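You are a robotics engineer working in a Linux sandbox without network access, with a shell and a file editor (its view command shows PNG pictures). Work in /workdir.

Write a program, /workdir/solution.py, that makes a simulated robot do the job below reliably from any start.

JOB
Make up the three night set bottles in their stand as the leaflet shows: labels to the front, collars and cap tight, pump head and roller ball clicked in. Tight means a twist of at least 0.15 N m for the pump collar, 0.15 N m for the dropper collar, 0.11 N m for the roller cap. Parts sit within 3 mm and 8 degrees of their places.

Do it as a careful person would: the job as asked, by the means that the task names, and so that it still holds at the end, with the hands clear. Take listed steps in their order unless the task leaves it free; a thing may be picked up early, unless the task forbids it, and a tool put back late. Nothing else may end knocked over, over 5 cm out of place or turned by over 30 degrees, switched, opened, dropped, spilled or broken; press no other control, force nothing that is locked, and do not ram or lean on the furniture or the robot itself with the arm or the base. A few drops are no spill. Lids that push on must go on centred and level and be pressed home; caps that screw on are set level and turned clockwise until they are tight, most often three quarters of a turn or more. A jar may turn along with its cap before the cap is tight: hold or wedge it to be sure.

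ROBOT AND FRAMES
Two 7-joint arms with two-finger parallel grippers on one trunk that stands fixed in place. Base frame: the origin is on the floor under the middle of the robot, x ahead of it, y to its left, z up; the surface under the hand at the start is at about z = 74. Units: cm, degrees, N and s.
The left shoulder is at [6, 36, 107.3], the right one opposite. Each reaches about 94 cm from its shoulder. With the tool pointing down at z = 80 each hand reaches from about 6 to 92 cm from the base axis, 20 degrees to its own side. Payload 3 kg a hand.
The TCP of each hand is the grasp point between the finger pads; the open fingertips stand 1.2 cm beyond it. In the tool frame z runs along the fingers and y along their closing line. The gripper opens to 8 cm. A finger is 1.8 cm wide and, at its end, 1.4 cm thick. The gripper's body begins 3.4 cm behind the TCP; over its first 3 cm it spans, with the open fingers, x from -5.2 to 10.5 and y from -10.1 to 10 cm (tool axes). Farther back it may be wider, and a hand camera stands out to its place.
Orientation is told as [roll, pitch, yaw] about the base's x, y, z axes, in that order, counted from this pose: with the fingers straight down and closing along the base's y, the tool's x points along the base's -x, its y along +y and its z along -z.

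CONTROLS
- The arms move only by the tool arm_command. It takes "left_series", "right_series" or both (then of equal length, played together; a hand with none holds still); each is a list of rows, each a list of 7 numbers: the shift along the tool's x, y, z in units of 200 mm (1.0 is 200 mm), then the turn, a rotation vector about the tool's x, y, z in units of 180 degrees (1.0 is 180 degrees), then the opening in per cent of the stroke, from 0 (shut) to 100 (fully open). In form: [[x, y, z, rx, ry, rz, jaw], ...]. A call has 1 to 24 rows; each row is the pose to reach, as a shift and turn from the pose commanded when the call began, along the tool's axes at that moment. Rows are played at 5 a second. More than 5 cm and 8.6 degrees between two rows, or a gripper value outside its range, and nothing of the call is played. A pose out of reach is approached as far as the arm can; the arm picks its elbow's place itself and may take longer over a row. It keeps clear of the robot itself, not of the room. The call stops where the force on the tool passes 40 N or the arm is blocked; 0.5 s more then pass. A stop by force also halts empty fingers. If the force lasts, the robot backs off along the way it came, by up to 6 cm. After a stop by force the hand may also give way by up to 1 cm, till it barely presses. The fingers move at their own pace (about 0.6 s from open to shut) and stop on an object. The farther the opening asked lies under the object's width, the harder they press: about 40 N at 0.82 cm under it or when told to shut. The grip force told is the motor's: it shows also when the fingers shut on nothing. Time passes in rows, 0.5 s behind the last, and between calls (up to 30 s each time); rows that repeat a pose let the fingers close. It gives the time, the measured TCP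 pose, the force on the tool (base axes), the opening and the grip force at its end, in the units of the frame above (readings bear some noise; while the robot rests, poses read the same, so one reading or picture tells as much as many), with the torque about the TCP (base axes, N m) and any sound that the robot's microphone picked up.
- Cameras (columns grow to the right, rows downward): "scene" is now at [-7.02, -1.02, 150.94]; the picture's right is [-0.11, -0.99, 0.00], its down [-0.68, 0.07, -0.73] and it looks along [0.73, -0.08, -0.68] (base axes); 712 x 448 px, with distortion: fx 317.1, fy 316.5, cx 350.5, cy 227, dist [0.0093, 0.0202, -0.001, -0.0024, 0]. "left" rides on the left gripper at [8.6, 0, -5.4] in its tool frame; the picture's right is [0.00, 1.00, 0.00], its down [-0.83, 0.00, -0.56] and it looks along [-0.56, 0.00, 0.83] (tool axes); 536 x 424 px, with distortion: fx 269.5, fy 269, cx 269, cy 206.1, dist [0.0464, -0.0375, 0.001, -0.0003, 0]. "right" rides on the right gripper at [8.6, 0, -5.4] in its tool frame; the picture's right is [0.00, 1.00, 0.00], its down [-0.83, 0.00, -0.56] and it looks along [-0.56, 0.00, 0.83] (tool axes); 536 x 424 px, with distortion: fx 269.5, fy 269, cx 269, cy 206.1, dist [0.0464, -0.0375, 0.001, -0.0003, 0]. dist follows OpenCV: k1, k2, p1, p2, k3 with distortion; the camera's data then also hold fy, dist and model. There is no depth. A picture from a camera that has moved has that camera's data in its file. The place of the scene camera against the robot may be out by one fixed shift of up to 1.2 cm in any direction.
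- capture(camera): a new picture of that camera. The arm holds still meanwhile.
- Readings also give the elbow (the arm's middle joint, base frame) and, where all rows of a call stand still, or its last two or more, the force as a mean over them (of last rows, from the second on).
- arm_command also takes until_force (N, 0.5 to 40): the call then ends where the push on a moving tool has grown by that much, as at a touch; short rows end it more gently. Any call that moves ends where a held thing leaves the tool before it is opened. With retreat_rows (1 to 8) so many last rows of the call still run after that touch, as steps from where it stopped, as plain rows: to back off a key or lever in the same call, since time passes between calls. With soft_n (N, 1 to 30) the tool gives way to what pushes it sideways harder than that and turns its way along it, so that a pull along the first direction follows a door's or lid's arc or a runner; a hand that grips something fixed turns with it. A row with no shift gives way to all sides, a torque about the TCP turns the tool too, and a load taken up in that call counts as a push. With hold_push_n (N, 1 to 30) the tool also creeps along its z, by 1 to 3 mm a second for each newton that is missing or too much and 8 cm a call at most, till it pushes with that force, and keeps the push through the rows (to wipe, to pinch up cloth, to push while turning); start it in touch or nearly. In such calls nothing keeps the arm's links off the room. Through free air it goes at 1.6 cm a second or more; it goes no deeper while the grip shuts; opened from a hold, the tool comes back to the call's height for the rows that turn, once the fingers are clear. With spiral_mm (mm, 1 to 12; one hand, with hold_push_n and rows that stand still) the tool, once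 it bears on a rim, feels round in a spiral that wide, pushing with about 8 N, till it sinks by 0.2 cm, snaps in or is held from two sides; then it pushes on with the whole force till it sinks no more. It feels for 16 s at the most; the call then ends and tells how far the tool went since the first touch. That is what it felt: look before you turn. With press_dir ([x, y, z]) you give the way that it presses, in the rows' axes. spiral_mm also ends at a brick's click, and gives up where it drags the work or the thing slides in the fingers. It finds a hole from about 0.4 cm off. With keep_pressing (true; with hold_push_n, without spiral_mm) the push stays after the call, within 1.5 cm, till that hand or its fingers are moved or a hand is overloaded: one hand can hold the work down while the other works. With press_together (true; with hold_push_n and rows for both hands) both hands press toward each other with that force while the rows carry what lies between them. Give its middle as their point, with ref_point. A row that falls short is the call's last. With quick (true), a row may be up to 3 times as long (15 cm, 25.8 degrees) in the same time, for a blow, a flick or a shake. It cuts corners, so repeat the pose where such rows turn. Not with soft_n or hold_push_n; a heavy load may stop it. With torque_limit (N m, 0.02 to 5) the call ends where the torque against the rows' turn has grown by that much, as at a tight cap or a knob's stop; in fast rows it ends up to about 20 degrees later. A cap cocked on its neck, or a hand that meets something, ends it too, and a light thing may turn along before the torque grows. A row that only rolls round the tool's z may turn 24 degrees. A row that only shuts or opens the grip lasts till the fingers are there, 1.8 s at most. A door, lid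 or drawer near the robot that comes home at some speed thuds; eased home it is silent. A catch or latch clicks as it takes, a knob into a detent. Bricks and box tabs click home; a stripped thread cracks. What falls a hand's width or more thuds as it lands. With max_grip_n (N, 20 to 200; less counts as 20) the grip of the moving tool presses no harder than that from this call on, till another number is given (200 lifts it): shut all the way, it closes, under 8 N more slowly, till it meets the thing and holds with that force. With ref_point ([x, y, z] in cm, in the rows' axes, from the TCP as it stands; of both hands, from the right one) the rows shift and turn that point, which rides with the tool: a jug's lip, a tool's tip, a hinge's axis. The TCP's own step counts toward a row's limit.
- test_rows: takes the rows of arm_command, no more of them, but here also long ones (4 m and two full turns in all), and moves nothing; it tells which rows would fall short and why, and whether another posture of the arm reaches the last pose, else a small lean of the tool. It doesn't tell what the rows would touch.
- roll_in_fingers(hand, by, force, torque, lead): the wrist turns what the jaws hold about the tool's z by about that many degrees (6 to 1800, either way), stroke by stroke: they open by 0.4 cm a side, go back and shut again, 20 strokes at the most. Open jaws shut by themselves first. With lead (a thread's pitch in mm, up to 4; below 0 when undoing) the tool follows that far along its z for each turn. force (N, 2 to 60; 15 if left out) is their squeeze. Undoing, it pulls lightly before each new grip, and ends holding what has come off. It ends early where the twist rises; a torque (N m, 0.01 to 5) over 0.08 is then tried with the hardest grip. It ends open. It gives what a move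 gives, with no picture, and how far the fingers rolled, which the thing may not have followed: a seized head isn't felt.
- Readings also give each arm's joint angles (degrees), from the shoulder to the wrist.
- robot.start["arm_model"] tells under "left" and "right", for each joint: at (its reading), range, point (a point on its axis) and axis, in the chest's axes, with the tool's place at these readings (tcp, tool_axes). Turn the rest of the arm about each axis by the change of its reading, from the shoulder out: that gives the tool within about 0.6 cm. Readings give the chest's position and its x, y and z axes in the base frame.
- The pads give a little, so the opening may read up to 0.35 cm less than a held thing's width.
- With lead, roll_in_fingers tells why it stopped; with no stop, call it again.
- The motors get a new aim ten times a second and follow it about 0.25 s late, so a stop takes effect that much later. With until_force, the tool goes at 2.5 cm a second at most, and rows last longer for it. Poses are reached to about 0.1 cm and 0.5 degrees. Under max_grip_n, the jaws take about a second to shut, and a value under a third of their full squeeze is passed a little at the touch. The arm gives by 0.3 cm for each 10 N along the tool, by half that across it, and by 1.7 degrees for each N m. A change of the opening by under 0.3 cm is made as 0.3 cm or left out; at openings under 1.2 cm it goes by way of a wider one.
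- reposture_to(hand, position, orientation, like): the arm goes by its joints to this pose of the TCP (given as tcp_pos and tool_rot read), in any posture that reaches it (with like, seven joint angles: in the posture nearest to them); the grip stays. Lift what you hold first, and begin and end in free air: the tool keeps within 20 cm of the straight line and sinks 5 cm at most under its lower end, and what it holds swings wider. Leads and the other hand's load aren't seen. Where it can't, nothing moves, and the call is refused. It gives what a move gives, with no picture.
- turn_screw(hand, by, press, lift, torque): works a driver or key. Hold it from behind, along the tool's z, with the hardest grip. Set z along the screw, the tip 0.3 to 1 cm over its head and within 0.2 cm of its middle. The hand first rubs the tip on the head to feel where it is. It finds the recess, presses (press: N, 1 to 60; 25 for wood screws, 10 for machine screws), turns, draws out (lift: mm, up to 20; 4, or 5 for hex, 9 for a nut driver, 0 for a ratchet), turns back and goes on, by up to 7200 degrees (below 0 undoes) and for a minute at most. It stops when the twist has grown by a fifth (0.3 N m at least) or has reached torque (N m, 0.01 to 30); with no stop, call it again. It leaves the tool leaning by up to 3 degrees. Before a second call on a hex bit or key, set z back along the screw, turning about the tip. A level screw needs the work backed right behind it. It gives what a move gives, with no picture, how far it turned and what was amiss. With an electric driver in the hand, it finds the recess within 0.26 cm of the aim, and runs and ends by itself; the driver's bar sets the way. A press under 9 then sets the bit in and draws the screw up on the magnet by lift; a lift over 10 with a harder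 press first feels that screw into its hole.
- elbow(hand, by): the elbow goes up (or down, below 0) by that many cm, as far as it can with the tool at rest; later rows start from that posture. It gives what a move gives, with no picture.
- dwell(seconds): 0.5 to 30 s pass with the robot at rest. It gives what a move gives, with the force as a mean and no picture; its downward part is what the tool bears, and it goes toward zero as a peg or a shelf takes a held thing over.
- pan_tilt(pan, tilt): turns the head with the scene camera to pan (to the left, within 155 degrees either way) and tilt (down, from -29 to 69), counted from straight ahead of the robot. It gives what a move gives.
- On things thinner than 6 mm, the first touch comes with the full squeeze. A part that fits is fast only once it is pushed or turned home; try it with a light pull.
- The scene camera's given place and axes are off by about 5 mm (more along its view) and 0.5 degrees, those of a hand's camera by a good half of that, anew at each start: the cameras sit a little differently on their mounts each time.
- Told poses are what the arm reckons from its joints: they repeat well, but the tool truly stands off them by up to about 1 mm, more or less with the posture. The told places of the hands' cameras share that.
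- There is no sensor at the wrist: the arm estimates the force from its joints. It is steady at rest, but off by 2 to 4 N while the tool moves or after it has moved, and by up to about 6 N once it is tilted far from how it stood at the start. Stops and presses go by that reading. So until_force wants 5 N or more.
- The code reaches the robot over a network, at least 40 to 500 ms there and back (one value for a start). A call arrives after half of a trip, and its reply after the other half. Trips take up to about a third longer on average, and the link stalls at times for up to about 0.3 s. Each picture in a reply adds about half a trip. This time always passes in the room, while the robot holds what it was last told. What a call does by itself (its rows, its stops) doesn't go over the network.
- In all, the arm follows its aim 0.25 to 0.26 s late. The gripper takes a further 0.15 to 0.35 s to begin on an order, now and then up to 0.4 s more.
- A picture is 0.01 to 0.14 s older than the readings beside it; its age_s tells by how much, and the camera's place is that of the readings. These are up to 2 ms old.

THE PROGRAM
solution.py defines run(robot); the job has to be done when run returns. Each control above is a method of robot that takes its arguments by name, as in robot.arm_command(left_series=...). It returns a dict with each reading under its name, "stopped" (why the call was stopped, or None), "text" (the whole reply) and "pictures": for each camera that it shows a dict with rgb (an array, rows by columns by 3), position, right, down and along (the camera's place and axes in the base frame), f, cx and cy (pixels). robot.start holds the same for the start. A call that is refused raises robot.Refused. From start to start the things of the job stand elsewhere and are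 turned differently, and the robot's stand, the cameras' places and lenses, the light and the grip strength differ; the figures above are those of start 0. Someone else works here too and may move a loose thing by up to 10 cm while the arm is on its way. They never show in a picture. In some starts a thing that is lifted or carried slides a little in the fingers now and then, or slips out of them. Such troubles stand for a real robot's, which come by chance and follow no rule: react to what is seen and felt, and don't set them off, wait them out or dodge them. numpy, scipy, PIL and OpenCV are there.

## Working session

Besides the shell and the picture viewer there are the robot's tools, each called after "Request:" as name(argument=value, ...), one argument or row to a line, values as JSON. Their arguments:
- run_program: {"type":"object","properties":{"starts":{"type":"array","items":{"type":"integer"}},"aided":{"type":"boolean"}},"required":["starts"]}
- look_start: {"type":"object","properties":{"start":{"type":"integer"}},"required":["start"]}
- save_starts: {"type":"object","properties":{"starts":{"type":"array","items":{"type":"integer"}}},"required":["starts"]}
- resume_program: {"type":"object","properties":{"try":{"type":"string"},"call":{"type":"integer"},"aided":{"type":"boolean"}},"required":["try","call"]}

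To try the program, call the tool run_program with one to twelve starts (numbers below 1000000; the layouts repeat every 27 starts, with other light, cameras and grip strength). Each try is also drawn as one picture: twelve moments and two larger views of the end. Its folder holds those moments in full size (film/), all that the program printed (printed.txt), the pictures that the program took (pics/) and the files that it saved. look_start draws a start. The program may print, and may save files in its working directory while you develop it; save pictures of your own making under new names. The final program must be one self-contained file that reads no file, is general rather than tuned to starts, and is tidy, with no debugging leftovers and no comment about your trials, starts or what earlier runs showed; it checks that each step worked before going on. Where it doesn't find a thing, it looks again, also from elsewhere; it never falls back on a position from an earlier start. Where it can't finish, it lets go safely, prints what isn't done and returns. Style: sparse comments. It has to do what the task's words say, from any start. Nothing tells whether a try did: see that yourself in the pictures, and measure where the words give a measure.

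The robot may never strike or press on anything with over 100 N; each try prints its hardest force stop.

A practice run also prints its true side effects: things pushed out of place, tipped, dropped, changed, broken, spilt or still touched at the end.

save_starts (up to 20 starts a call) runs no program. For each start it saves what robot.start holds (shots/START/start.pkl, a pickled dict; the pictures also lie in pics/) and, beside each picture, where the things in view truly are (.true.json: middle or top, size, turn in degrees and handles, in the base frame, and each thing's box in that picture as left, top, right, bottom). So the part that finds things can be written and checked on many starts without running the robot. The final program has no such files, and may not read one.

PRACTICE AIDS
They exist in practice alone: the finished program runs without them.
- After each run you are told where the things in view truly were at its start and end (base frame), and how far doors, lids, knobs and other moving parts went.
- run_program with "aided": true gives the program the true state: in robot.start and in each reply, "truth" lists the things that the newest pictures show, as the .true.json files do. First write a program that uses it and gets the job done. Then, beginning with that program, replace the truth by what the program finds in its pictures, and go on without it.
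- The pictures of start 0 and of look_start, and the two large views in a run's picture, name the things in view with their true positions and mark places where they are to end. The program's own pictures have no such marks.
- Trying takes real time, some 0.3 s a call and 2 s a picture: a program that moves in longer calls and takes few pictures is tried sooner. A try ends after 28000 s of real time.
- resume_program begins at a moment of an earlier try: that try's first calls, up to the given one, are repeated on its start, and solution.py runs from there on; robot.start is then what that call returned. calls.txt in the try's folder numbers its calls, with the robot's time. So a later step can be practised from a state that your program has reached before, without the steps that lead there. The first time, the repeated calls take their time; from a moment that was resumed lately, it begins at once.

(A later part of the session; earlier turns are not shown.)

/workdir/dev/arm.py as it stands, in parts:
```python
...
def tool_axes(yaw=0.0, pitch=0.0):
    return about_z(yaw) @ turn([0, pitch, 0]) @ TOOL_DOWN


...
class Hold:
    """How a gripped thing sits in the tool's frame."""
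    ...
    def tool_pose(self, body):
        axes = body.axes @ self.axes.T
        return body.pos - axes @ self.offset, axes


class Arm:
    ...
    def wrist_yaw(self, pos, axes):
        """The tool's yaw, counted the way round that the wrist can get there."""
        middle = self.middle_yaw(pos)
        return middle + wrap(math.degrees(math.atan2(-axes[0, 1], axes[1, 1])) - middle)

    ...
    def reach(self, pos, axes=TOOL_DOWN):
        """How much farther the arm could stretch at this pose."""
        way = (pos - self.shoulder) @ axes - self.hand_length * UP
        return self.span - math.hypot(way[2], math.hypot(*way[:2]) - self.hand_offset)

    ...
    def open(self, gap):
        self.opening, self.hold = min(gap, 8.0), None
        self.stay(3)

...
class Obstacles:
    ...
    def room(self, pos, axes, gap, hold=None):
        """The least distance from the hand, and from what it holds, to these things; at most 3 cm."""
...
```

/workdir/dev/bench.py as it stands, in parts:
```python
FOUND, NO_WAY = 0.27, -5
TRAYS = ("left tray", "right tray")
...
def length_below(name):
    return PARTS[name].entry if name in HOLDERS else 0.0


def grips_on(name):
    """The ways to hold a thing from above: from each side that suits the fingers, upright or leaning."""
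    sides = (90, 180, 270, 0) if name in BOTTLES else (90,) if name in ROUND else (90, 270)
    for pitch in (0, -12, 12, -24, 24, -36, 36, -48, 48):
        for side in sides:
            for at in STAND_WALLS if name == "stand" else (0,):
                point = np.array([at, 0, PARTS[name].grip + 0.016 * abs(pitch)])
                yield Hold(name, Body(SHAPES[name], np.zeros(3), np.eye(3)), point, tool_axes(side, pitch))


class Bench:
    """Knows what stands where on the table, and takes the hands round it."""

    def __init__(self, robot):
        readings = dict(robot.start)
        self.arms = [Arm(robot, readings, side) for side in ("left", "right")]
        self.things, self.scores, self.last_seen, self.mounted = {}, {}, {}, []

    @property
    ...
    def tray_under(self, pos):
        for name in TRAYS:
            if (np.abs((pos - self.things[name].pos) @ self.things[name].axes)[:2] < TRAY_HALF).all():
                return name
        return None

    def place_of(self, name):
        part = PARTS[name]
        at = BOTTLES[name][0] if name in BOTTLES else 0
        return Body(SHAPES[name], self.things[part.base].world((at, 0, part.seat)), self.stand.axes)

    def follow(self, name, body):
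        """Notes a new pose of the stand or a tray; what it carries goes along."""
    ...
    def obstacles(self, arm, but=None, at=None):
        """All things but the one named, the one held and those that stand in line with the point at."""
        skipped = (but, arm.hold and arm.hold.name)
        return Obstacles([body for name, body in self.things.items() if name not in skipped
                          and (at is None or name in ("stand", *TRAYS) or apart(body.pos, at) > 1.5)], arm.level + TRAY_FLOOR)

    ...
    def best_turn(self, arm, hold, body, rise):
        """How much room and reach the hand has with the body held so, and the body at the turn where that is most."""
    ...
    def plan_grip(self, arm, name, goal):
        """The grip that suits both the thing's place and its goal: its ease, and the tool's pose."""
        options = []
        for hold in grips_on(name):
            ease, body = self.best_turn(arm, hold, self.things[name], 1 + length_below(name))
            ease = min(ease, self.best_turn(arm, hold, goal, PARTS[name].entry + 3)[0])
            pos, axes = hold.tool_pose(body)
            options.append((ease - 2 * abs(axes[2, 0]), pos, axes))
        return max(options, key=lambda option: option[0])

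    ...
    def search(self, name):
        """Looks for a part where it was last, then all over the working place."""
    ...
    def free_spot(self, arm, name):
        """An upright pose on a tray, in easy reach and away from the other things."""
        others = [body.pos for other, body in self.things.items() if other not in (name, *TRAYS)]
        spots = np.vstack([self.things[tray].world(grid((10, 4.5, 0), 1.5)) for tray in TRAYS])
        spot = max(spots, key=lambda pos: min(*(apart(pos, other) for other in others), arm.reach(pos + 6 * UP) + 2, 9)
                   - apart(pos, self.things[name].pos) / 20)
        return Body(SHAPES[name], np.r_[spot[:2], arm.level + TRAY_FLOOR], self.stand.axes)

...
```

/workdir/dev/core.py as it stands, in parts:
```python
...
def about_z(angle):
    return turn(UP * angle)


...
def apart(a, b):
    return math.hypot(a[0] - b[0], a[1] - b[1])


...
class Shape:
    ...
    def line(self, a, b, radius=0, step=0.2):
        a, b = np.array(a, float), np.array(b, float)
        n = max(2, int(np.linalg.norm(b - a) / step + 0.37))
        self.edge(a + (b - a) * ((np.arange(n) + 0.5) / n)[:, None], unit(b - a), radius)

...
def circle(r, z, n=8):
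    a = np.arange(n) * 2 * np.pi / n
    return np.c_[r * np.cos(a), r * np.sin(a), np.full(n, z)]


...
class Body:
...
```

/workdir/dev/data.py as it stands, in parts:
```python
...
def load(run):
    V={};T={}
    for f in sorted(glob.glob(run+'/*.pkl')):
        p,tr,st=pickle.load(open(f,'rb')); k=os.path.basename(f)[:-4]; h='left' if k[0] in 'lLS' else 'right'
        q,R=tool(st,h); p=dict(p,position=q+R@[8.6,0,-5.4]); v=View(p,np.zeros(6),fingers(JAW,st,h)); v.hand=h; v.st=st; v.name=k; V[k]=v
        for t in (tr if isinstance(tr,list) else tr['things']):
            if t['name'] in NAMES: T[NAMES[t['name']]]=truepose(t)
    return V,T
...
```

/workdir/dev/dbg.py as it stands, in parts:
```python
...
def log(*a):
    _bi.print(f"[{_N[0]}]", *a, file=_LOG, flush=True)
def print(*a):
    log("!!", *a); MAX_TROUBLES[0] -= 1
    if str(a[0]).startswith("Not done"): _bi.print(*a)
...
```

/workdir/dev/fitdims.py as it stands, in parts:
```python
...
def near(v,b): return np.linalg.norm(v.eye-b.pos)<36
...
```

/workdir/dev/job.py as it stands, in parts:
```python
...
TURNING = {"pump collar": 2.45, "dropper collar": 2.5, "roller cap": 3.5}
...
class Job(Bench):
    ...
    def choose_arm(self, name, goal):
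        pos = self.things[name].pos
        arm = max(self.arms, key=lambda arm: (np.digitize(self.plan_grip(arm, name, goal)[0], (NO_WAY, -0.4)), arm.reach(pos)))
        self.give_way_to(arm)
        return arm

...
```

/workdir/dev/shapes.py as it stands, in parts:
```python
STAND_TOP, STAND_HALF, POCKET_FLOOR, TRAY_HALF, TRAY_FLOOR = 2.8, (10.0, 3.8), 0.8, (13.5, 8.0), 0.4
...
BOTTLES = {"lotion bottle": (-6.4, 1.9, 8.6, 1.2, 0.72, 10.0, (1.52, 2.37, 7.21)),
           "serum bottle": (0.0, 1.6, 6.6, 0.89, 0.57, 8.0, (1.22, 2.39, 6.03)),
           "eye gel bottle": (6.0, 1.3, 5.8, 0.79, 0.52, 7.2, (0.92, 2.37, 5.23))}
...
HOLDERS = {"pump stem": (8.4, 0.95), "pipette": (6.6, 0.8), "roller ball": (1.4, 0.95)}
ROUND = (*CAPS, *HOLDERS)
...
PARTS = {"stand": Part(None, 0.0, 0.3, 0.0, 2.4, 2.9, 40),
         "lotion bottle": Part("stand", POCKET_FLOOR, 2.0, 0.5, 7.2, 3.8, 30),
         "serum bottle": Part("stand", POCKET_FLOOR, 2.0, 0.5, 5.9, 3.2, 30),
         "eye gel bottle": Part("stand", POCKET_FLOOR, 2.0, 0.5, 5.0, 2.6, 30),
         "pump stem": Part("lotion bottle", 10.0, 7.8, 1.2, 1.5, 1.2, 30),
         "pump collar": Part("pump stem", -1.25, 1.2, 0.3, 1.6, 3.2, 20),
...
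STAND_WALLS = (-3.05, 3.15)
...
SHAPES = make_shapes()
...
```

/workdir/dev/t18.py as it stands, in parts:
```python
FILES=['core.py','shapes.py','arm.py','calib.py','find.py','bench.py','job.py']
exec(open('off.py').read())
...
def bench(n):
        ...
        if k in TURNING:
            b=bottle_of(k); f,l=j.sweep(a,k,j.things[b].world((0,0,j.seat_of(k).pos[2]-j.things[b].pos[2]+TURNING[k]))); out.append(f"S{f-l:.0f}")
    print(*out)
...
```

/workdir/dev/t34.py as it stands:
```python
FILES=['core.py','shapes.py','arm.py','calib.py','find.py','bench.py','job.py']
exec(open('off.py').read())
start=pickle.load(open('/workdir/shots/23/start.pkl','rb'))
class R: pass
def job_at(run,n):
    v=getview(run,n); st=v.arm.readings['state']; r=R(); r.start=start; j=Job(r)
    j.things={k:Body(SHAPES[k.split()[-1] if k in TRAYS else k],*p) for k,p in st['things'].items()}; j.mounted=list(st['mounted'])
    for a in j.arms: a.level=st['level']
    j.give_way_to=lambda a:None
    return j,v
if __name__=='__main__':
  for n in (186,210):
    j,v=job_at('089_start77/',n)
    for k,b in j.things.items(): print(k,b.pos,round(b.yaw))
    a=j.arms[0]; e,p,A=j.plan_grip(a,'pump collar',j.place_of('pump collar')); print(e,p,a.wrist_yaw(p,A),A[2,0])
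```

```bash
cd /workdir/dev; python3 - <<'E'
def sub(f,a,b):
    s=open(f).read(); assert s.count(a)==1,(f,a,s.count(a)); open(f,'w').write(s.replace(a,b))
sub('bench.py','''        options = []
        for hold in grips_on(name):
            ease, body = self.best_turn(arm, hold, self.things[name], 1 + length_below(name))
            ease = min(ease, self.best_turn(arm, hold, goal, PARTS[name].entry + 3)[0])
            pos, axes = hold.tool_pose(body)
            options.append((ease - 2 * abs(axes[2, 0]), pos, axes))
        return max(options, key=lambda option: option[0])''','''        best = -math.inf, None, None
        for hold in grips_on(name):
            lean = 2 * abs(hold.axes[0, 2])
            if 1 - lean > best[0]:
                ease, body = self.best_turn(arm, hold, self.things[name], 1 + length_below(name))
                ease = min(ease, self.best_turn(arm, hold, goal, PARTS[name].entry + 3)[0]) - lean
                if ease > best[0]:
                    best = ease, *hold.tool_pose(body)
        return best''')
sub('t18.py','+TURNING[k])));','+TURNING[k])),PARTS[k].width+1);')
E
cat > t35.py <<'E'
exec(open('t34.py').read().split("if __name__")[0])
j,v=job_at('089_start77/',210); name='pump collar'
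for a in j.arms[:1]:
  spot=j.free_spot(a,name); print(spot.pos)
  for hold in grips_on(name):
    e,b=j.best_turn(a,hold,j.things[name],1); p,A=hold.tool_pose(b)
    print(f"pitch {math.degrees(math.asin(A[2,0])):.0f} yaw {a.wrist_yaw(p,A):.0f} ease {e:.2f} room {j.obstacles(a,name,b.pos).room(p,A,4.6):.2f} reach {a.reach(p,A):.1f} goal {j.best_turn(a,hold,spot,4.2)[0]:.2f}")
E
python3 t35.py; for g in "0 1 2 3 4 5 6 7 8 9 10 11 12 13" "14 15 16 17 18 19 20 21 22 23 24 25 26"; do python3 t18.py $g > /tmp/p_${g%% *}.txt 2>&1 & done; wait; cat /tmp/p_0.txt /tmp/p_14.txt | cut -c1-330
```

```text
[73.546 37.647 74.37 ]
pitch -0 yaw 90 ease -10.00 room 0.00 reach 3.5 goal 1.00
pitch -12 yaw 90 ease -10.00 room 0.00 reach 3.4 goal 1.00
pitch 12 yaw 90 ease -10.00 room 0.00 reach 3.2 goal 0.96
pitch -24 yaw 90 ease -10.00 room 0.00 reach 3.1 goal 1.00
pitch 24 yaw 90 ease -10.00 room 0.00 reach 2.6 goal 0.92
pitch -36 yaw -45 ease -17.62 room -3.05 reach 9.3 goal -18.88
pitch 36 yaw 90 ease -10.00 room 0.00 reach 1.8 goal 0.84
pitch -48 yaw -45 ease -69.34 room -23.74 reach 10.2 goal -70.60
pitch 48 yaw -90 ease 0.07 room 0.13 reach 1.4 goal 0.84
0 [73.5 -5.7] -1.3 -> [-7.  0.] 4.2 r 1.0 -7/0 |l0.9 -72/0>-97 |r0.5 69/-12>83 |l0.8 -98/0>-97 |l1.0 4/0>-7 |l1.0 4/0>-7 S150 |l0.8 -106/0>-187 |r0.9 -1/0>38 |r0.9 -1/0>53 S95 |r0.9 -1/0>23 |r1.0 -16/0>23 S150
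1 [75.2 -6.1] -3.5 -> [-7.  3.] 3.9 r 1.0 -1/0 |l0.9 -76/0>-91 |r0.5 58/-12>89 |l0.8 -102/0>-91 |l1.0 0/0>-1 |l1.0 0/0>-1 S150 |l0.8 -110/0>-181 |r0.9 3/0>-46 |r0.8 -12/0>59 S100 |r0.9 33/0>29 |r1.0 -27/0>29 S150
2 [77.3 10.1] -4.2 -> [-8. -3.] 4.1 l 1.0 -4/0 |l0.9 -76/0>-94 |r0.5 72/-12>86 |l0.8 -102/0>-94 |l1.0 0/0>-4 |l1.0 -0/0>-4 S150 |l0.9 70/0>-4 |r0.9 2/0>41 |r0.8 2/0>56 S100 |r0.9 2/0>26 |r1.0 -13/0>26 S150
3 [72.9  4.2] 2.6 |l0.9 -76/0>-94 |r0.5 76/-12>86 |l0.8 -102/0>-94 |l1.0 0/0>-4 |l1.0 0/0>-4 S150 |l0.9 70/0>-4 |r0.9 6/0>41 |r0.8 6/0>56 S100 |r0.9 6/0>26 |r1.0 -9/0>26 S150
4 [73.7 -6. ] -2.1 -> [-7.  1.] 4.1 r 1.0 -2/0 |l0.9 -80/0>-92 |r0.5 70/-12>88 |l0.8 -106/0>-92 |l1.0 -4/0>-2 |l1.0 -4/0>-2 S150 |l0.8 -114/0>-182 |r0.9 -0/0>43 |r0.8 -0/0>58 S100 |r0.9 -0/0>28 |r1.0 -15/0>28 S150
5 [73.5  4. ] 2.2 -> [-2. -1.] 4.3 l 1.0 2/0 |l0.9 -82/0>-88 |r0.5 72/-12>92 |l0.8 -108/0>-88 |l1.0 -6/0>2 |l1.0 -6/0>2 S150 |l0.9 64/0>2 |r0.9 2/0>-43 |r0.8 2/0>62 S100 |r0.9 2/0>-28 |r1.0 -13/0>-28 S150
6 [78.5 -5.5] -6.5 -> [-12.   2.] 4.5 r 1.0 6/0 |l0.9 -76/0>-84 |r0.5 62/-12>96 |l0.8 -102/0>-84 |l1.0 0/0>6 |l1.0 -0/0>6 S150 |l0.8 -110/0>-174 |r0.9 7/0>-39 |r0.8 -8/0>66 S100 |r0.9 -8/0>-24 |r1.0 -23/0>-24 S150
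7 [ 80. -10.] -9.7 -> [-13.   3.] 2.5 r 1.0 0/0 |l0.9 -77/0>-90 |r0.5 80/-12>90 ASIDE [75.843  7.554 74.4  ] 0.6 -13/-12 |l0.8 -90/0>-90 |l1.0 -1/0>0 |l1.0 -1/0>0 S150 |l0.8 -111/0>-180 |r0.5 -5/0>-45 |r0.8 -5/0>60 S100 |r0.9 10/0>-30 |r1.0 -5/0>30 S150
8 [75. -5.] -2.8 -> [-7.  2.] 4.1 r 1.0 0/0 |l0.9 -79/0>-90 |r0.5 68/-12>90 |l0.8 -105/0>-90 |l1.0 -3/0>0 |l1.0 -3/0>0 S150 |l0.8 -113/0>-180 |r0.9 -2/0>-45 |r0.8 -2/0>60 S100 |r0.9 -2/0>-30 |r1.0 -17/0>30 S150
9 [74.7 -5.7] -2.8 -> [-7.  2.] 4.1 r 1.0 -2/0 |l0.9 -76/0>-92 |r0.5 67/-12>88 |l0.8 -102/0>-92 |l1.0 0/0>-2 |l1.0 0/0>-2 S150 |l0.8 -110/0>-182 |r0.9 -3/0>43 |r0.8 -3/0>58 S100 |r0.9 -3/0>28 |r1.0 -18/0>28 S150
10 [76.4 -4.9] -2.9 -> [-7.  2.] 4.0 r 1.0 -11/0 |l0.9 -76/0>-101 |r0.5 69/-12>79 |l0.8 -102/0>-101 |l1.0 0/0>4 |l1.0 0/0>4 S150 |l0.8 -110/0>-191 |r0.9 -1/0>34 |r0.9 -1/0>49 S100 |r0.9 -1/0>19 |r1.0 -16/0>19 S150
11 [78.2  4.2] -1.9 -> [-7.  0.] 4.1 l 1.0 4/0 |l0.9 -76/0>-86 |r0.5 71/-12>94 |l0.8 -102/0>-86 |l1.0 0/0>4 |l1.0 -0/0>4 S150 |l0.9 70/0>4 |r0.9 1/0>-41 |r0.8 1/0>64 S100 |r0.9 1/0>-26 |r1.0 -14/0>-26 S150
12 [75.  5.] 0.4 -> [-3. -2.] 4.0 l 1.0 0/0 |l0.9 -76/0>-90 |r0.5 67/-12>90 |l0.8 -102/0>-90 |l1.0 -0/0>0 |l1.0 0/0>0 S150 |l0.9 70/0>0 |r0.9 -3/0>-45 |r0.8 -3/0>60 S100 |r0.9 -3/0>-30 |r1.0 -18/0>30 S150
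13 [72.2  5.5] 2.5 |l0.9 -76/0>-86 |r0.5 83/-12>94 |l0.8 -102/0>-86 |l1.0 -0/0>4 |l1.0 -0/0>4 S150 |l0.9 70/0>4 |r0.9 -2/0>-41 |r0.8 -2/0>64 S100 |r0.9 -32/0>-26 |r1.0 -2/0>-26 S150
3.7531898021698
14 [72.  -9.2] -2.8 -> [-8.  1.] 4.1 r 1.0 -1/0 |l0.9 -76/0>-91 |r0.5 64/-12>89 |l0.8 -102/0>-91 |l1.0 0/0>-1 |l1.0 0/0>-1 S150 |l0.8 -110/0>-181 |r0.9 -6/0>-46 |r0.8 -6/0>59 S100 |r0.9 -6/0>29 |r1.0 -21/0>29 S150
15 [74.3  4.5] 1.3 -> [-3. -1.] 4.4 l 1.0 3/0 |l0.9 -74/0>-87 |r0.5 72/-12>93 |l0.8 -100/0>-87 |l1.0 2/0>3 |l1.0 2/0>3 S150 |l0.9 72/0>3 |r0.9 2/0>-42 |r0.8 2/0>63 S100 |r0.9 2/0>-27 |r1.0 -13/0>-27 S150
16 [72.2  0.3] 2.3 -> [-2.  1.] 4.5 l 1.0 2/0 |l0.9 -76/0>-88 |r0.5 77/-12>92 |l0.8 -102/0>-88 |l1.0 -0/0>2 |l1.0 0/0>2 S150 |l0.8 70/0>2 |r0.9 7/0>-43 |r0.8 7/0>62 S100 |r0.9 7/0>-28 |r1.0 -8/0>-28 S150
17 [72.3 -5.3] -1.3 -> [-6.  1.] 4.1 r 1.0 7/0 |l0.9 -76/0>-83 |r0.5 62/-12>97 |l0.8 -102/0>-83 |l1.0 0/0>7 |l1.0 0/0>7 S150 |l0.8 -110/0>-173 |r0.9 7/0>-38 |r0.8 -8/0>67 S100 |r0.9 -8/0>-23 |r1.0 -23/0>-23 S150
18 [ 72.6 -11.2] -4.5 -> [-11.   1.] 4.4 r 1.0 0/0 |l0.9 -76/0>-90 |r0.5 72/-12>90 |l0.8 -102/0>-90 |l1.0 -0/0>0 |l1.0 0/0>0 S150 |l0.8 -110/0>-180 |r0.9 2/0>-45 |r0.8 2/0>60 S100 |r0.9 2/0>-30 |r1.0 -13/0>30 S150
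19 [75.  0.] -0.1 -> [-5.  0.] 4.1 r 1.0 0/0 |l0.9 -79/0>-90 |r0.5 67/-12>90 |l0.8 -105/0>-90 |l1.0 -3/0>0 |l1.0 -3/0>0 S150 |l0.9 67/0>0 |r0.9 -3/0>-45 |r0.8 -3/0>60 S100 |r0.9 -3/0>-30 |r1.0 -18/0>30 S150
20 [72.   0.4] 2.9 |l0.9 -76/0>-93 |r0.5 63/-12>87 |l0.8 -102/0>-93 |l1.0 0/0>-3 |l1.0 -0/0>-3 S150 |l0.8 -110/0>-183 |r0.9 -7/0>42 |r0.8 -7/0>57 S100 |r0.9 -7/0>27 |r1.0 -22/0>27 S150
21 [81.9 -8.4] -13.5 -> [-15.   4.] 4.1 r 0.7 70/0 |l0.9 -84/0>-90 |r0.5 80/-12>90 |l0.3 -110/0>-90 |l0.7 7/0>-0 |l1.0 7/0>-0 S150 |l0.9 62/0>-0 |r0.9 -5/0>-45 |r0.8 -5/0>60 S100 |r0.9 10/0>-30 |r1.0 -5/0>30 S150
22 [ 75. -10.] -5.7 -> [-12.   1.] 4.2 r 1.0 0/0 |l0.9 -76/0>-90 |r0.5 65/-12>90 |l0.8 -102/0>-90 |l1.0 -0/0>0 |l1.0 0/0>0 S150 |l0.8 -110/0>-180 |r0.9 -5/0>-45 |r0.8 -5/0>60 S100 |r0.9 -5/0>-30 |r1.0 -20/0>30 S150
23 [80.  5.] -3.9 -> [-8. -2.] 4.0 l 0.6 0/-12 |l0.9 -76/0>-90 |r0.5 59/-12>90 |l0.8 -102/0>-90 |l1.0 0/0>0 |l1.0 -0/0>0 S150 |l0.9 70/0>0 |r0.9 4/0>-45 |r0.8 -11/0>60 S100 |r0.9 34/0>-30 |r1.0 -26/0>30 S150
24 [70.4 10.4] 1.3 -> [-2. -2.] 4.1 l 1.0 -1/0 |l0.9 -76/0>-91 |r0.5 71/-12>89 |l0.8 -102/0>-91 |l1.0 -0/0>-1 |l1.0 -0/0>-1 S150 |l0.9 70/0>-1 |r0.9 1/0>44 |r0.8 1/0>59 S100 |r0.9 1/0>29 |r1.0 -14/0>29 S150
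25 [73.1 -6. ] -1.8 -> [-7.  1.] 4.4 r 1.0 0/0 |l0.9 -80/0>-90 |r0.5 78/-12>90 |l0.8 -106/0>-90 |l1.0 -4/0>0 |l1.0 -4/0>0 S150 |l0.8 -114/0>-180 |r0.9 -7/0>-45 |r0.8 -7/0>60 S100 |r0.9 8/0>-30 |r1.0 -7/0>30 S150
26 [72. -6.] -1.4 -> [-6.  1.] 4.0 r 1.0 6/0 |l0.9 -76/0>-84 |r0.5 74/-12>96 |l0.8 -102/0>-84 |l1.0 0/0>6 |l1.0 0/0>6 S150 |l0.8 -110/0>-174 |r0.9 4/0>-39 |r0.8 4/0>66 S100 |r0.9 4/0>-24 |r1.0 -11/0>-24 S150
4.654648542404175
```

```bash
cd /workdir/dev; cat > t36.py <<'E'
exec(open('t18.py').read().split("if __name__")[0])
from collections import Counter
rng=np.random.default_rng(int(sys.argv[1])); C={}
R_={'lotion bottle':2.7,'serum bottle':2.3,'eye gel bottle':1.85,'pump collar':1.6,'dropper collar':1.3,'roller cap':1.2,'pump head':2.4}
for it in range(150):
    n=rng.integers(27); j=bench(n); s=j.stand
    j.follow('stand',Body(s.shape,[70,2,74],about_z(-90)))
    name=list(R_)[rng.integers(7)]
    for k in list(PARTS)[1:]:
        if k==name: break
        j.things[k]=j.place_of(k); j.mounted.append(k)
    b=j.things[name]; tray=j.things[j.tray_under(b.pos)]
    for _ in range(200):
        d=rng.uniform(4,10); a=rng.uniform(0,7); p=b.pos+(d*math.cos(a),d*math.sin(a),0)
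        if (np.abs((p-tray.pos)@tray.axes)[:2]>np.array(TRAY_HALF)-.5-R_[name]).any(): continue
        if all(apart(p,o.pos)>R_[name]+R_.get(k,1)+.3 for k,o in j.things.items() if k not in (name,*TRAYS,'stand')): break
    else: continue
    b.pos=p; g=j.place_of(name); arm=j.choose_arm(name,g); e,p,A=j.plan_grip(arm,name,g); how='direct'
    if e<.2: sp=j.free_spot(arm,name); e,p,A=j.plan_grip(arm,name,sp); how='aside'
    C.setdefault(name,Counter())['NOWAY' if e<NO_WAY else f"{how}{abs(math.degrees(math.asin(A[2,0]))):.0f}"]+=1
for k,c in C.items(): print(k,dict(c))
E
python3 t36.py 1 & python3 t36.py 2 > /tmp/b; wait; cat /tmp/b
```

```text
pump collar {'direct0': 10, 'direct12': 3, 'aside36': 4, 'aside12': 3, 'NOWAY': 1}
eye gel bottle {'direct0': 15, 'direct12': 7, 'aside12': 1}
lotion bottle {'direct0': 24}
roller cap {'direct0': 18}
dropper collar {'direct0': 25, 'NOWAY': 1}
pump head {'NOWAY': 5, 'direct0': 10, 'direct12': 2}
serum bottle {'direct12': 20, 'direct0': 1}
serum bottle {'direct12': 25, 'direct0': 4}
roller cap {'direct0': 20, 'direct12': 1}
dropper collar {'direct0': 20, 'direct12': 2}
pump head {'direct0': 16, 'aside24': 3, 'direct12': 2, 'NOWAY': 6}
pump collar {'direct0': 10, 'aside12': 4, 'aside0': 1, 'direct12': 3, 'aside36': 2}
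lotion bottle {'direct0': 11, 'direct12': 1}
eye gel bottle {'direct0': 12, 'direct12': 5, 'NOWAY': 1, 'aside0': 1}
```

```bash
cd /workdir/dev; python3 - <<'E'
def sub(f,a,b):
    s=open(f).read(); assert s.count(a)==1,(f,a,s.count(a)); open(f,'w').write(s.replace(a,b))
s=open('bench.py').read()
a=s.index('def grips_on'); b=s.index('class Bench')
s=s[:a]+'''def grips_on(name):
    """The ways to hold a thing from above, each with its drawback: from any side that suits, upright or leaning, deep or shallow."""
    sides = (90, 180, 270, 0) if name in BOTTLES else (90,) if name in ROUND else (90, 270)
    for shallow in (0,) if name in ("stand", *HOLDERS) else (0, 0.9):
        for pitch in (0, -12, 12, -24, 24, -36, 36):
            height = PARTS[name].grip + max(0.016 * abs(pitch), shallow + 0.004 * abs(pitch))
            for side in sides:
                for at in STAND_WALLS if name == "stand" else (0,):
                    body = Body(SHAPES[name], np.zeros(3), np.eye(3))
                    yield abs(pitch) / 29 + shallow, Hold(name, body, np.array([at, 0, height]), tool_axes(side, pitch))


'''+s[b:]
open('bench.py','w').write(s)
sub('bench.py','''        for hold in grips_on(name):
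            lean = 2 * abs(hold.axes[0, 2])
            if 1 - lean > best[0]:''','''        for drawback, hold in grips_on(name):
            if 1 - drawback > best[0]:''')
sub('bench.py','entry + 3)[0]) - lean','entry + 3)[0]) - drawback')
sub('t35.py','for hold in grips_on','for _,hold in grips_on')
sub('t36.py',''':.0f}"]+=1''',''':.0f}{'H'*int(p[2]-b.pos[2]-PARTS[name].grip>.8)}"]+=1
    if e<NO_WAY: print(name,'near',[(k,round(apart(b.pos,o.pos),1)) for k,o in j.things.items() if k!=name and apart(b.pos,o.pos)<6],((b.pos-tray.pos)@tray.axes)[:2],round(arm.reach(b.pos),1),round(e,1))''')
E
python3 t35.py; python3 t36.py 1 & python3 t36.py 2 > /tmp/b; wait; cat /tmp/b
```

```text
[73.546 37.647 74.37 ]
pitch -0 yaw 90 ease -10.00 room 0.00 reach 3.5 goal 1.00
pitch -12 yaw 90 ease -10.00 room 0.00 reach 3.4 goal 1.00
pitch 12 yaw 90 ease -10.00 room 0.00 reach 3.2 goal 0.96
pitch -24 yaw 90 ease -10.00 room 0.00 reach 3.1 goal 1.00
pitch 24 yaw 90 ease -10.00 room 0.00 reach 2.6 goal 0.92
pitch -36 yaw -45 ease -17.62 room -3.05 reach 9.3 goal -18.88
pitch 36 yaw 90 ease -10.00 room 0.00 reach 1.8 goal 0.84
pitch -0 yaw 90 ease -10.00 room 0.00 reach 3.6 goal 1.00
pitch -12 yaw 90 ease -10.00 room 0.00 reach 3.5 goal 1.00
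pitch 12 yaw 90 ease -10.00 room 0.00 reach 3.3 goal 0.97
pitch -24 yaw 90 ease 0.31 room 0.22 reach 3.1 goal 1.00
pitch 24 yaw -90 ease 0.44 room 0.27 reach 3.1 goal 0.92
pitch -36 yaw 75 ease 0.57 room 0.32 reach 5.3 goal 0.95
pitch 36 yaw -105 ease 0.54 room 0.32 reach 5.3 goal 0.84
pump head near [('left tray', 3.4)] [2.715 2.094] 6.8 -10.0
pump head near [('left tray', 4.5)] [-0.269  4.541] 6.6 -10.0
pump head near [('pump stem holder', 5.6), ('left tray', 4.5)] [-4.272  1.533] 9.3 -10.0
pump collar near [('pump stem holder', 3.2)] [-6.958  5.521] 0.1 -10.0
pump head near [('lotion bottle', 5.6), ('pump collar', 5.6), ('pump stem', 5.6)] [8.45  2.603] 4.6 -10.0
pump collar {'direct0': 10, 'direct12': 3, 'aside36': 4, 'aside12': 3, 'NOWAY': 1}
eye gel bottle {'direct0': 15, 'direct12': 7, 'aside12': 1}
lotion bottle {'direct0': 24}
roller cap {'direct0': 18}
dropper collar {'direct0': 25, 'aside0H': 1}
pump head {'NOWAY': 4, 'direct0': 10, 'direct12': 2, 'aside0H': 1}
serum bottle {'direct12': 20, 'direct0': 1}
pump head near [('left tray', 0.6)] [-0.028  0.619] 9.2 -10.0
pump head near [] [8.606 1.692] 0.0 -10.0
pump head near [('left tray', 5.2)] [-0.788  5.098] 6.9 -10.0
eye gel bottle near [] [10.448 -0.512] 1.4 -10.0
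pump head near [('lotion bottle', 5.5), ('pump collar', 5.5), ('pump stem', 5.5), ('left tray', 5.6)] [5.34  1.795] 6.5 -10.0
serum bottle {'direct12': 25, 'direct0': 4}
roller cap {'direct0': 20, 'direct12': 1}
dropper collar {'direct0': 20, 'direct12': 2}
pump head {'direct0': 16, 'aside24': 3, 'direct12': 2, 'NOWAY': 4, 'aside0H': 2}
pump collar {'direct0': 10, 'aside12': 4, 'aside0': 1, 'direct12': 3, 'aside36': 1, 'aside0H': 1}
lotion bottle {'direct0': 11, 'direct12': 1}
eye gel bottle {'direct0': 12, 'direct12': 5, 'NOWAY': 1, 'aside0': 1}
```

```bash
cd /workdir; cat > dev/s1.py <<'E'
import re,glob,sys,numpy as np
rows=[]
for d in sorted(sum((glob.glob(f'/workdir/runs/{p}_start*') for p in sys.argv[1:]),[])):
    L=open(d+'/log.txt').read().split('\n'); cur=None; R=[]; touched=False
    for l in L:
        m=re.search(r'-- let_slip_in ([\d.]+) ([-\d.]+) (\w+)',l)
        if m: cur=dict(h=float(m[1]),s=float(m[2]),held=m[3]=='True',touched=touched,real=False,low=False,rel=np.nan); R.append(cur); touched=False
        m=re.search(r'-- see_collar (\S+) rel ([\d.]+) ([\d.]+)',l)
        if m and cur and np.isnan(cur['rel']): cur['rel']=float(m[2]); cur['low']=float(m[3])<85.3
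        if '-- feel_collar' in l: touched=True
        if '== screw pump collar' in l and cur: cur['real']=True; break
    if R:
        off=np.array([r['rel']-r['s'] for r in R]); off=(off+11.25)%22.5-11.25
        last=R[-1]
        print(d[-11:],len(R),'low',sum(r['low'] for r in R),'rel-spin',np.round(np.nanpercentile(off,[15,50,85]),1),'real' if last['real'] else '-',last['s'],last['rel'],last['h'])
    rows+=R
for key,bins in(('s',[7.9,9,10,11,12,13,14.1]),('rel',np.arange(0,23,2)),('h',[2.39,2.6,2.8,3,3.21])):
    print(key,*[f"{a:.1f}:{sum(r['real'] for r in rows if a<=r[key]<b)}/{sum(r['low'] for r in rows if a<=r[key]<b)}/{sum(a<=r[key]<b for r in rows)}" for a,b in zip(bins,bins[1:])])
E
python3 dev/s1.py 088 089
```

```text
088_start55 99 low 0 rel-spin [nan nan nan] - 8.2 nan 3.03
088_start56 61 low 0 rel-spin [nan nan nan] real 13.9 nan 2.57
088_start57 12 low 0 rel-spin [nan nan nan] real 9.5 nan 2.84
088_start58 38 low 0 rel-spin [nan nan nan] real 10.7 nan 2.86
088_start59 111 low 0 rel-spin [nan nan nan] - 12.8 nan 2.67
088_start60 7 low 0 rel-spin [nan nan nan] real 8.3 nan 2.59
088_start61 78 low 0 rel-spin [nan nan nan] - 8.1 nan 2.46
088_start62 7 low 0 rel-spin [nan nan nan] real 8.3 nan 2.59
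088_start63 96 low 0 rel-spin [nan nan nan] - 8.4 nan 2.72
088_start64 44 low 0 rel-spin [nan nan nan] real 8.2 nan 2.68
089_start67 36 low 8 rel-spin [-9.7 -1.   5.4] real 13.2 7.5 2.55
089_start68 12 low 2 rel-spin [-6.3 -1.5  5.4] real 13.9 10.5 2.47
089_start69 74 low 12 rel-spin [-8.7  0.2  8.3] real 13.4 12.0 2.71
089_start70 13 low 2 rel-spin [-8.2  4.   7. ] real 9.5 10.0 2.84
089_start71 14 low 4 rel-spin [-9.5 -0.2  7.8] real 10.4 10.0 2.41
089_start72 6 low 1 rel-spin [-4.4 -1.2 10. ] real 9.4 7.0 2.65
089_start73 4 low 2 rel-spin [-8.3 -2.   5.9] real 13.4 8.5 2.71
089_start74 13 low 3 rel-spin [-7.6  1.5 10. ] real 9.5 9.5 2.84
089_start75 8 low 2 rel-spin [-7.5 -2.4  5. ] real 8.3 9.5 2.59
089_start76 94 low 24 rel-spin [-6.7  0.4  8.1] - 8.1 7.5 2.91
s 7.9:4/17/215 9.0:4/7/100 10.0:2/6/88 11.0:0/4/81 12.0:0/10/109 13.0:5/16/234
rel 0.0:0/1/36 2.0:0/8/27 4.0:0/5/17 6.0:2/3/16 8.0:3/4/12 10.0:3/4/22 12.0:1/4/30 14.0:0/12/31 16.0:0/4/25 18.0:0/9/29 20.0:0/5/26
h 2.4:7/13/200 2.6:4/18/227 2.8:4/17/184 3.0:0/12/216
numpy/lib/_nanfunctions_impl.py:1406: RuntimeWarning: All-NaN slice encountered
  return _nanquantile_unchecked(
```

```bash
cd /workdir; for r in 76 69; do grep -h -- '-- see_collar\|-- let_slip_in\|-- feel_c\|-- stroke' runs/089_start$r/log.txt | head -150 | awk '/let_slip/{printf " [s%s]",$5} /see_collar/{printf " %s%s",$6,($7<85.3?"L":"")} /feel_c/{printf " f"} /stroke/{printf " T"}'; echo; done
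```

```text
 T f 14.5 [s11.0] 1.0 [s13.0] 14.0L f T f [s8.0] 18.0L [s13.4] 7.5 [s10.5] 19.5L f [s9.4] 4.0 [s13.9] 18.0 [s8.3] 2.5 [s12.0] 13.5L f T f [s12.1] 0.0 [s8.3] 12.0 [s13.9] 15.0 [s9.5] 13.0 [s10.4] 21.0 [s13.5] 14.5 [s8.0] 0.0 [s12.9] 13.0 [s11.1] 18.0 [s8.9] 3.5 [s14.0] 17.5 [s8.7] 3.0L f [s11.4] 14.0 [s12.7] 18.0 [s8.1] 1.5 [s13.6] 15.5L f [s10.1] 2.0 [s9.7] 11.0 [s13.8] 20.0 [s8.2] 1.5 [s12.4] 12.5L f T f [s11.8] 9.5 [s8.5] 12.5 [s14.0] 17.5 [s9.2] 3.0 [s10.8] 15.0L f [s13.2] 11.5 [s8.0] 18.5L f [s13.2] 10.0 [s10.7] 9.5 [s9.2] 0.0 [s14.0] 14.0L f [s8.5] 0.5 [s11.8] 12.5 [s12.4] 22.0 [s8.2] 0.5 [s13.8] 12.5 [s9.7] 20.5 [s10.1] 4.0L f [s13.6] 13.0 [s8.1] 0.5 [s12.7] 13.5L f [s11.4] 6.0 [s8.7] 15.0L f [s14.0] 10.5 [s8.9] 19.5L f [s11.2] 9.0L f T f [s12.9] 12.0 [s8.0] 16.0 [s13.5] 4.5L f [s10.3] 13.5 [s9.5] 21.5 [s13.9] 15.0L
 T f 14.5 [s11.0] 2.0 [s13.0] 17.0 [s8.0] 18.5 [s13.4] 12.0 [s10.5] 21.0L f [s9.4] 4.5 [s13.9] 14.0 [s8.3] 21.0 f [s12.0] 12.5 f [s12.1] 1.0 [s8.3] 10.0 [s13.9] 0.5 [s9.5] 11.5 [s10.4] 21.5 f [s13.5] 12.0 [s8.0] 0.5 [s12.9] 14.5 [s11.1] 20.5 [s8.9] 7.0 [s14.0] 17.0 [s8.7] 3.5L f [s11.4] 16.5 [s12.7] 7.0 [s8.1] 15.0L f T f [s13.6] 18.0 [s10.1] 4.5L f [s9.7] 18.5 [s13.8] 8.0 [s8.2] 17.0L f [s12.4] 3.5 [s11.8] 15.5L f [s8.5] 2.0 [s14.0] 15.0 [s9.2] 0.5 [s10.8] 7.5 [s13.2] 21.5 [s8.0] 12.0 [s13.2] 2.5 [s10.7] 18.5 [s9.2] 2.0 [s14.0] 12.0 [s8.5] 20.0L f [s11.8] 9.5 [s12.4] 17.5 [s8.2] 2.0L f [s13.8] 14.0 [s9.7] 1.5 [s10.1] 14.5 [s13.6] 2.0 [s8.1] 13.0 [s12.7] 11.0 [s11.4] 20.0 [s8.7] 5.5 [s14.0] 21.5 [s8.9] 9.0 [s11.2] 16.0 [s12.9] 14.5 [s8.0] 21.5L f [s13.5] 1.5 [s10.3] 10.5 [s9.5] 20.5 [s13.9] 7.0 [s8.3] 15.0L f [s12.2] 3.5L f [s12.0] 14.5 [s8.4]
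```

```bash
cd /workdir; cat > dev/s2.py <<'E'
import re,glob,sys,pickle,numpy as np
import cv2
rows=[]
for d in sorted(sum((glob.glob(f'/workdir/runs/{p}_start*') for p in sys.argv[1:]),[])):
    L=open(d+'/log.txt').read().split('\n'); cur=None; prev=np.nan; touched=False; R=[]
    for l in L:
        m=re.search(r'-- let_slip_in ([\d.]+) ([-\d.]+) (\w+)',l)
        if m: cur=dict(h=float(m[1]),s=float(m[2]),touched=touched,real=False,low=False,rel=np.nan,prev=prev,run=d[-11:]); R.append(cur); touched=False; prev=np.nan
        m=re.search(r'-- see_collar (\S+) rel ([\d.]+) ([\d.]+)',l)
        if m:
            prev=float(m[2])
            if cur and np.isnan(cur['rel']): cur['rel']=prev; cur['low']=float(m[3])<85.3
        if '-- feel_collar' in l: touched=max(touched,1)
        if '-- stroke' in l: touched=2
        if '== screw pump collar' in l and cur: cur['real']=True; break
    rows+=R
pickle.dump(rows,open('/workdir/dev/drops.pkl','wb'))
W=lambda a:(a+11.25)%22.5-11.25
im=np.full((720,1440,3),255,np.uint8)
for r in rows:
    if np.isnan(r['rel']+r['prev']): continue
    x=(r['prev']+r['s'])%22.5; j=np.random.uniform(-.2,.2,2)
    col=(0,160,0) if r['real'] else (0,0,255) if r['low'] else (80,80,80)
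    cv2.circle(im,(int(20+30*x)+720*(r['touched']>0),int(700-30*(r['rel']+j[1]))),7 if r['real'] else 4,col,-1)
for o in (0,720):
    cv2.line(im,(20+o,700),(695+o,25),(200,200,200))
    for t in range(0,23,5): cv2.putText(im,str(t),(20+o+30*t,715),0,.5,0); cv2.putText(im,str(t),(o,700-30*t),0,.5,0)
cv2.imwrite('/workdir/m.png',im)
E
python3 dev/s2.py 089
```

```text
(no output)
```

View /workdir/m.png

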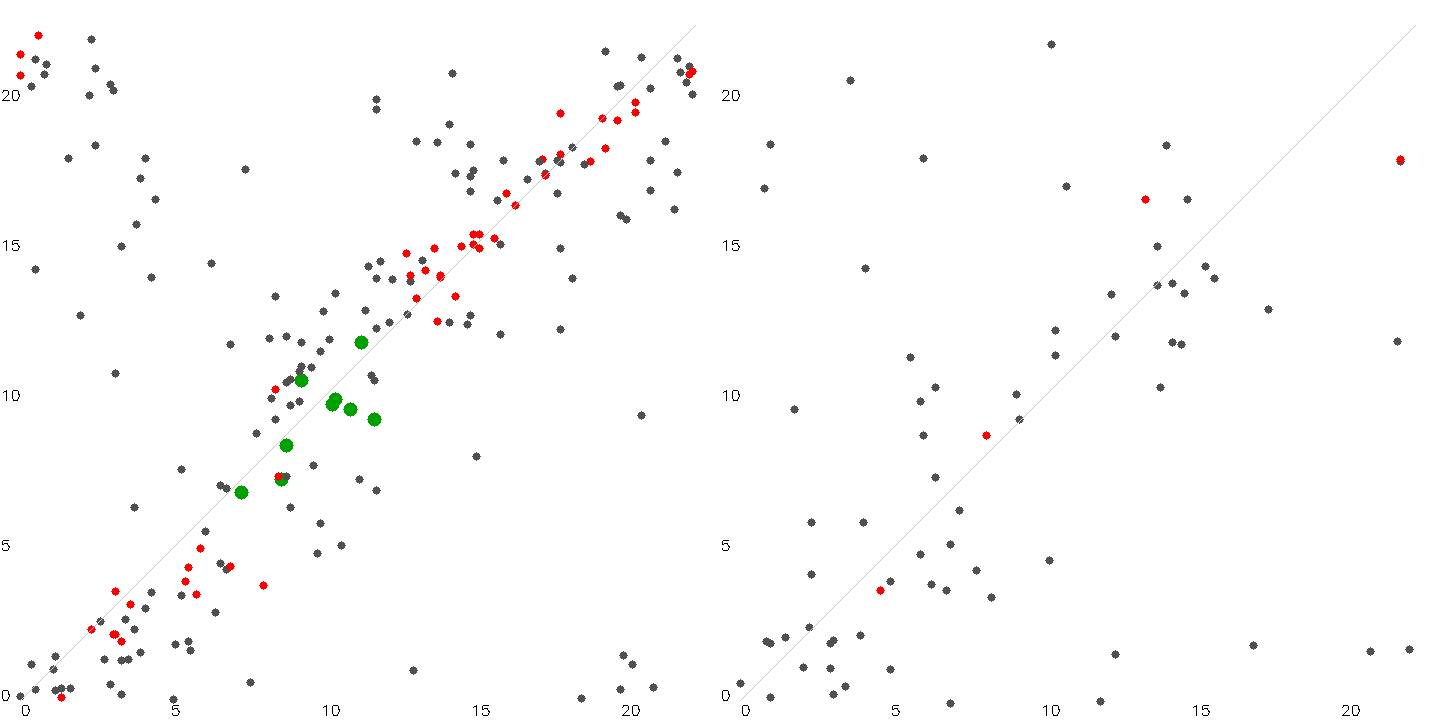

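```bash
cd /workdir; cat > dev/s3.py <<'E'
import re,glob,sys,pickle,numpy as np,cv2
rows=[]
for d in sorted(glob.glob('/workdir/runs/089_start*')):
    L=open(d+'/log.txt').read().split('\n'); prev=None
    for l in L:
        m=re.search(r'-- see_collar (\S+) rel ([\d.]+) ([\d.]+) y(\S+) t\S+ \| [\d.]+ y(\S+)',l)
        if m: prev=(float(m[2]),float(m[5]))
        if '-- stroke' in l or '-- feel_c' in l: prev=None
        m=re.search(r"max_grip_n': 20} p\[.*r\[\S+ \S+ (\S+)\].* g([\d.]+)/([\d.]+)",l)
        if m and prev and float(m[2])<1.3: rows.append((int(d[-2:]),prev[0],(prev[1]-float(m[1]))%22.5,float(m[2]),float(m[3]))); prev=None
a=np.array(rows)
for s in np.unique(a[:,0]):
    b=a[a[:,0]==s]
    if len(b)<20: continue
    print(s,len(b),'force',b[:,4].mean().round(1),b[:,4].std().round(1),dict(zip(*map(lambda x:x.tolist(),np.unique(b[:,3],return_counts=True)))))
    for g in np.unique(b[:,3]): print('  ',g,np.sort(b[b[:,3]==g,2]).round().astype(int).tolist())
E
python3 dev/s3.py
```

```text
67.0 28 force 18.6 0.9 {1.07: 1, 1.08: 1, 1.09: 5, 1.1: 11, 1.12: 10}
   1.07 [18]
   1.08 [2]
   1.09 [1, 4, 5, 6, 18]
   1.1 [1, 1, 2, 5, 6, 17, 18, 20, 21, 21, 22]
   1.12 [7, 11, 12, 12, 12, 13, 14, 14, 14, 15]
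69.0 60 force 18.1 0.4 {1.06: 14, 1.07: 6, 1.09: 39, 1.12: 1}
   1.06 [2, 4, 4, 5, 17, 17, 17, 18, 18, 18, 19, 21, 21, 21]
   1.07 [2, 4, 16, 18, 18, 21]
   1.09 [0, 0, 1, 1, 1, 1, 1, 2, 2, 2, 7, 7, 8, 8, 8, 8, 9, 10, 11, 11, 11, 12, 12, 12, 12, 13, 14, 14, 14, 14, 15, 15, 15, 15, 16, 20, 20, 20, 22]
   1.12 [10]
76.0 71 force 19.2 1.5 {1.04: 2, 1.08: 25, 1.12: 44}
   1.04 [5, 18]
   1.08 [0, 1, 1, 2, 3, 4, 5, 6, 9, 10, 11, 12, 13, 16, 16, 17, 17, 17, 17, 17, 19, 20, 20, 22, 22]
   1.12 [1, 1, 1, 1, 2, 2, 2, 2, 3, 3, 3, 3, 8, 10, 10, 10, 11, 11, 11, 11, 12, 12, 12, 12, 12, 12, 13, 14, 14, 14, 14, 14, 15, 15, 16, 16, 16, 18, 18, 20, 20, 21, 22, 22]
```

```bash
cd /workdir; cat > dev/s4.py <<'E'
import pickle,numpy as np
R=[r for r in pickle.load(open('dev/drops.pkl','rb')) if not np.isnan(r['rel']+r['prev']) and not r['touched']]
W=lambda a:(a+11.25)%22.5-11.25
X=np.array([(r['prev']+r['s'])%22.5 for r in R]); D=W(np.array([r['rel'] for r in R])-X); real=np.array([r['real'] for r in R]); low=np.array([r['low'] for r in R])
print(len(R),[(a,round(np.median(D[abs(W(X-a))<1.5]),1)) for a in range(0,22,2)])
print('by height',[(h,int(sum((abs(W(X-9.3))<2.5)&(abs(np.array([r['h'] for r in R])-h)<.1))),int(sum(real&(abs(np.array([r['h'] for r in R])-h)<.1)))) for h in (2.5,2.7,2.9,3.1)])
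rng=np.random.default_rng(0); near=[np.flatnonzero((abs(W(X-a))<1.5)&~real) for a in np.arange(0,23,.5)]
def sim(spin,n=20000):
    x=5;hit=0
    for k in range(n):
        x=(x+spin(k))%22.5; hit+=abs(x-9.3)<2.4
        x+=D[rng.choice(near[int(x*2+.5)])]*.95
    return round(hit/n,2)
print('now',sim(lambda k:11+3*np.sin(2.4*k)))
print([(s,sim(lambda k:s)) for s in range(-11,12)])
for p in ((0,13),(0,0,13),(-9,0),(-9,-2,0),(13,-3),(13,8),(13,5)): print(p,sim(lambda k:p[k%len(p)]))
E
python3 dev/s4.py
```

```text
205 [(0, np.float64(-1.3)), (2, np.float64(-1.4)), (4, np.float64(-1.6)), (6, np.float64(-1.7)), (8, np.float64(1.0)), (10, np.float64(0.7)), (12, np.float64(1.0)), (14, np.float64(1.0)), (16, np.float64(0.4)), (18, np.float64(0.0)), (20, np.float64(-0.4))]
by height [(2.5, 5, 4), (2.7, 13, 3), (2.9, 16, 2), (3.1, 11, 0)]
now 0.25
[(-11, np.float64(0.24)), (-10, np.float64(0.24)), (-9, np.float64(0.26)), (-8, np.float64(0.27)), (-7, np.float64(0.27)), (-6, np.float64(0.27)), (-5, np.float64(0.27)), (-4, np.float64(0.29)), (-3, np.float64(0.3)), (-2, np.float64(0.27)), (-1, np.float64(0.16)), (0, np.float64(0.06)), (1, np.float64(0.04)), (2, np.float64(0.05)), (3, np.float64(0.11)), (4, np.float64(0.16)), (5, np.float64(0.2)), (6, np.float64(0.22)), (7, np.float64(0.24)), (8, np.float64(0.25)), (9, np.float64(0.25)), (10, np.float64(0.26)), (11, np.float64(0.24))]
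(0, 13) 0.24
(0, 0, 13) 0.24
(-9, 0) 0.25
(-9, -2, 0) 0.26
(13, -3) 0.28
(13, 8) 0.26
(13, 5) 0.26
```

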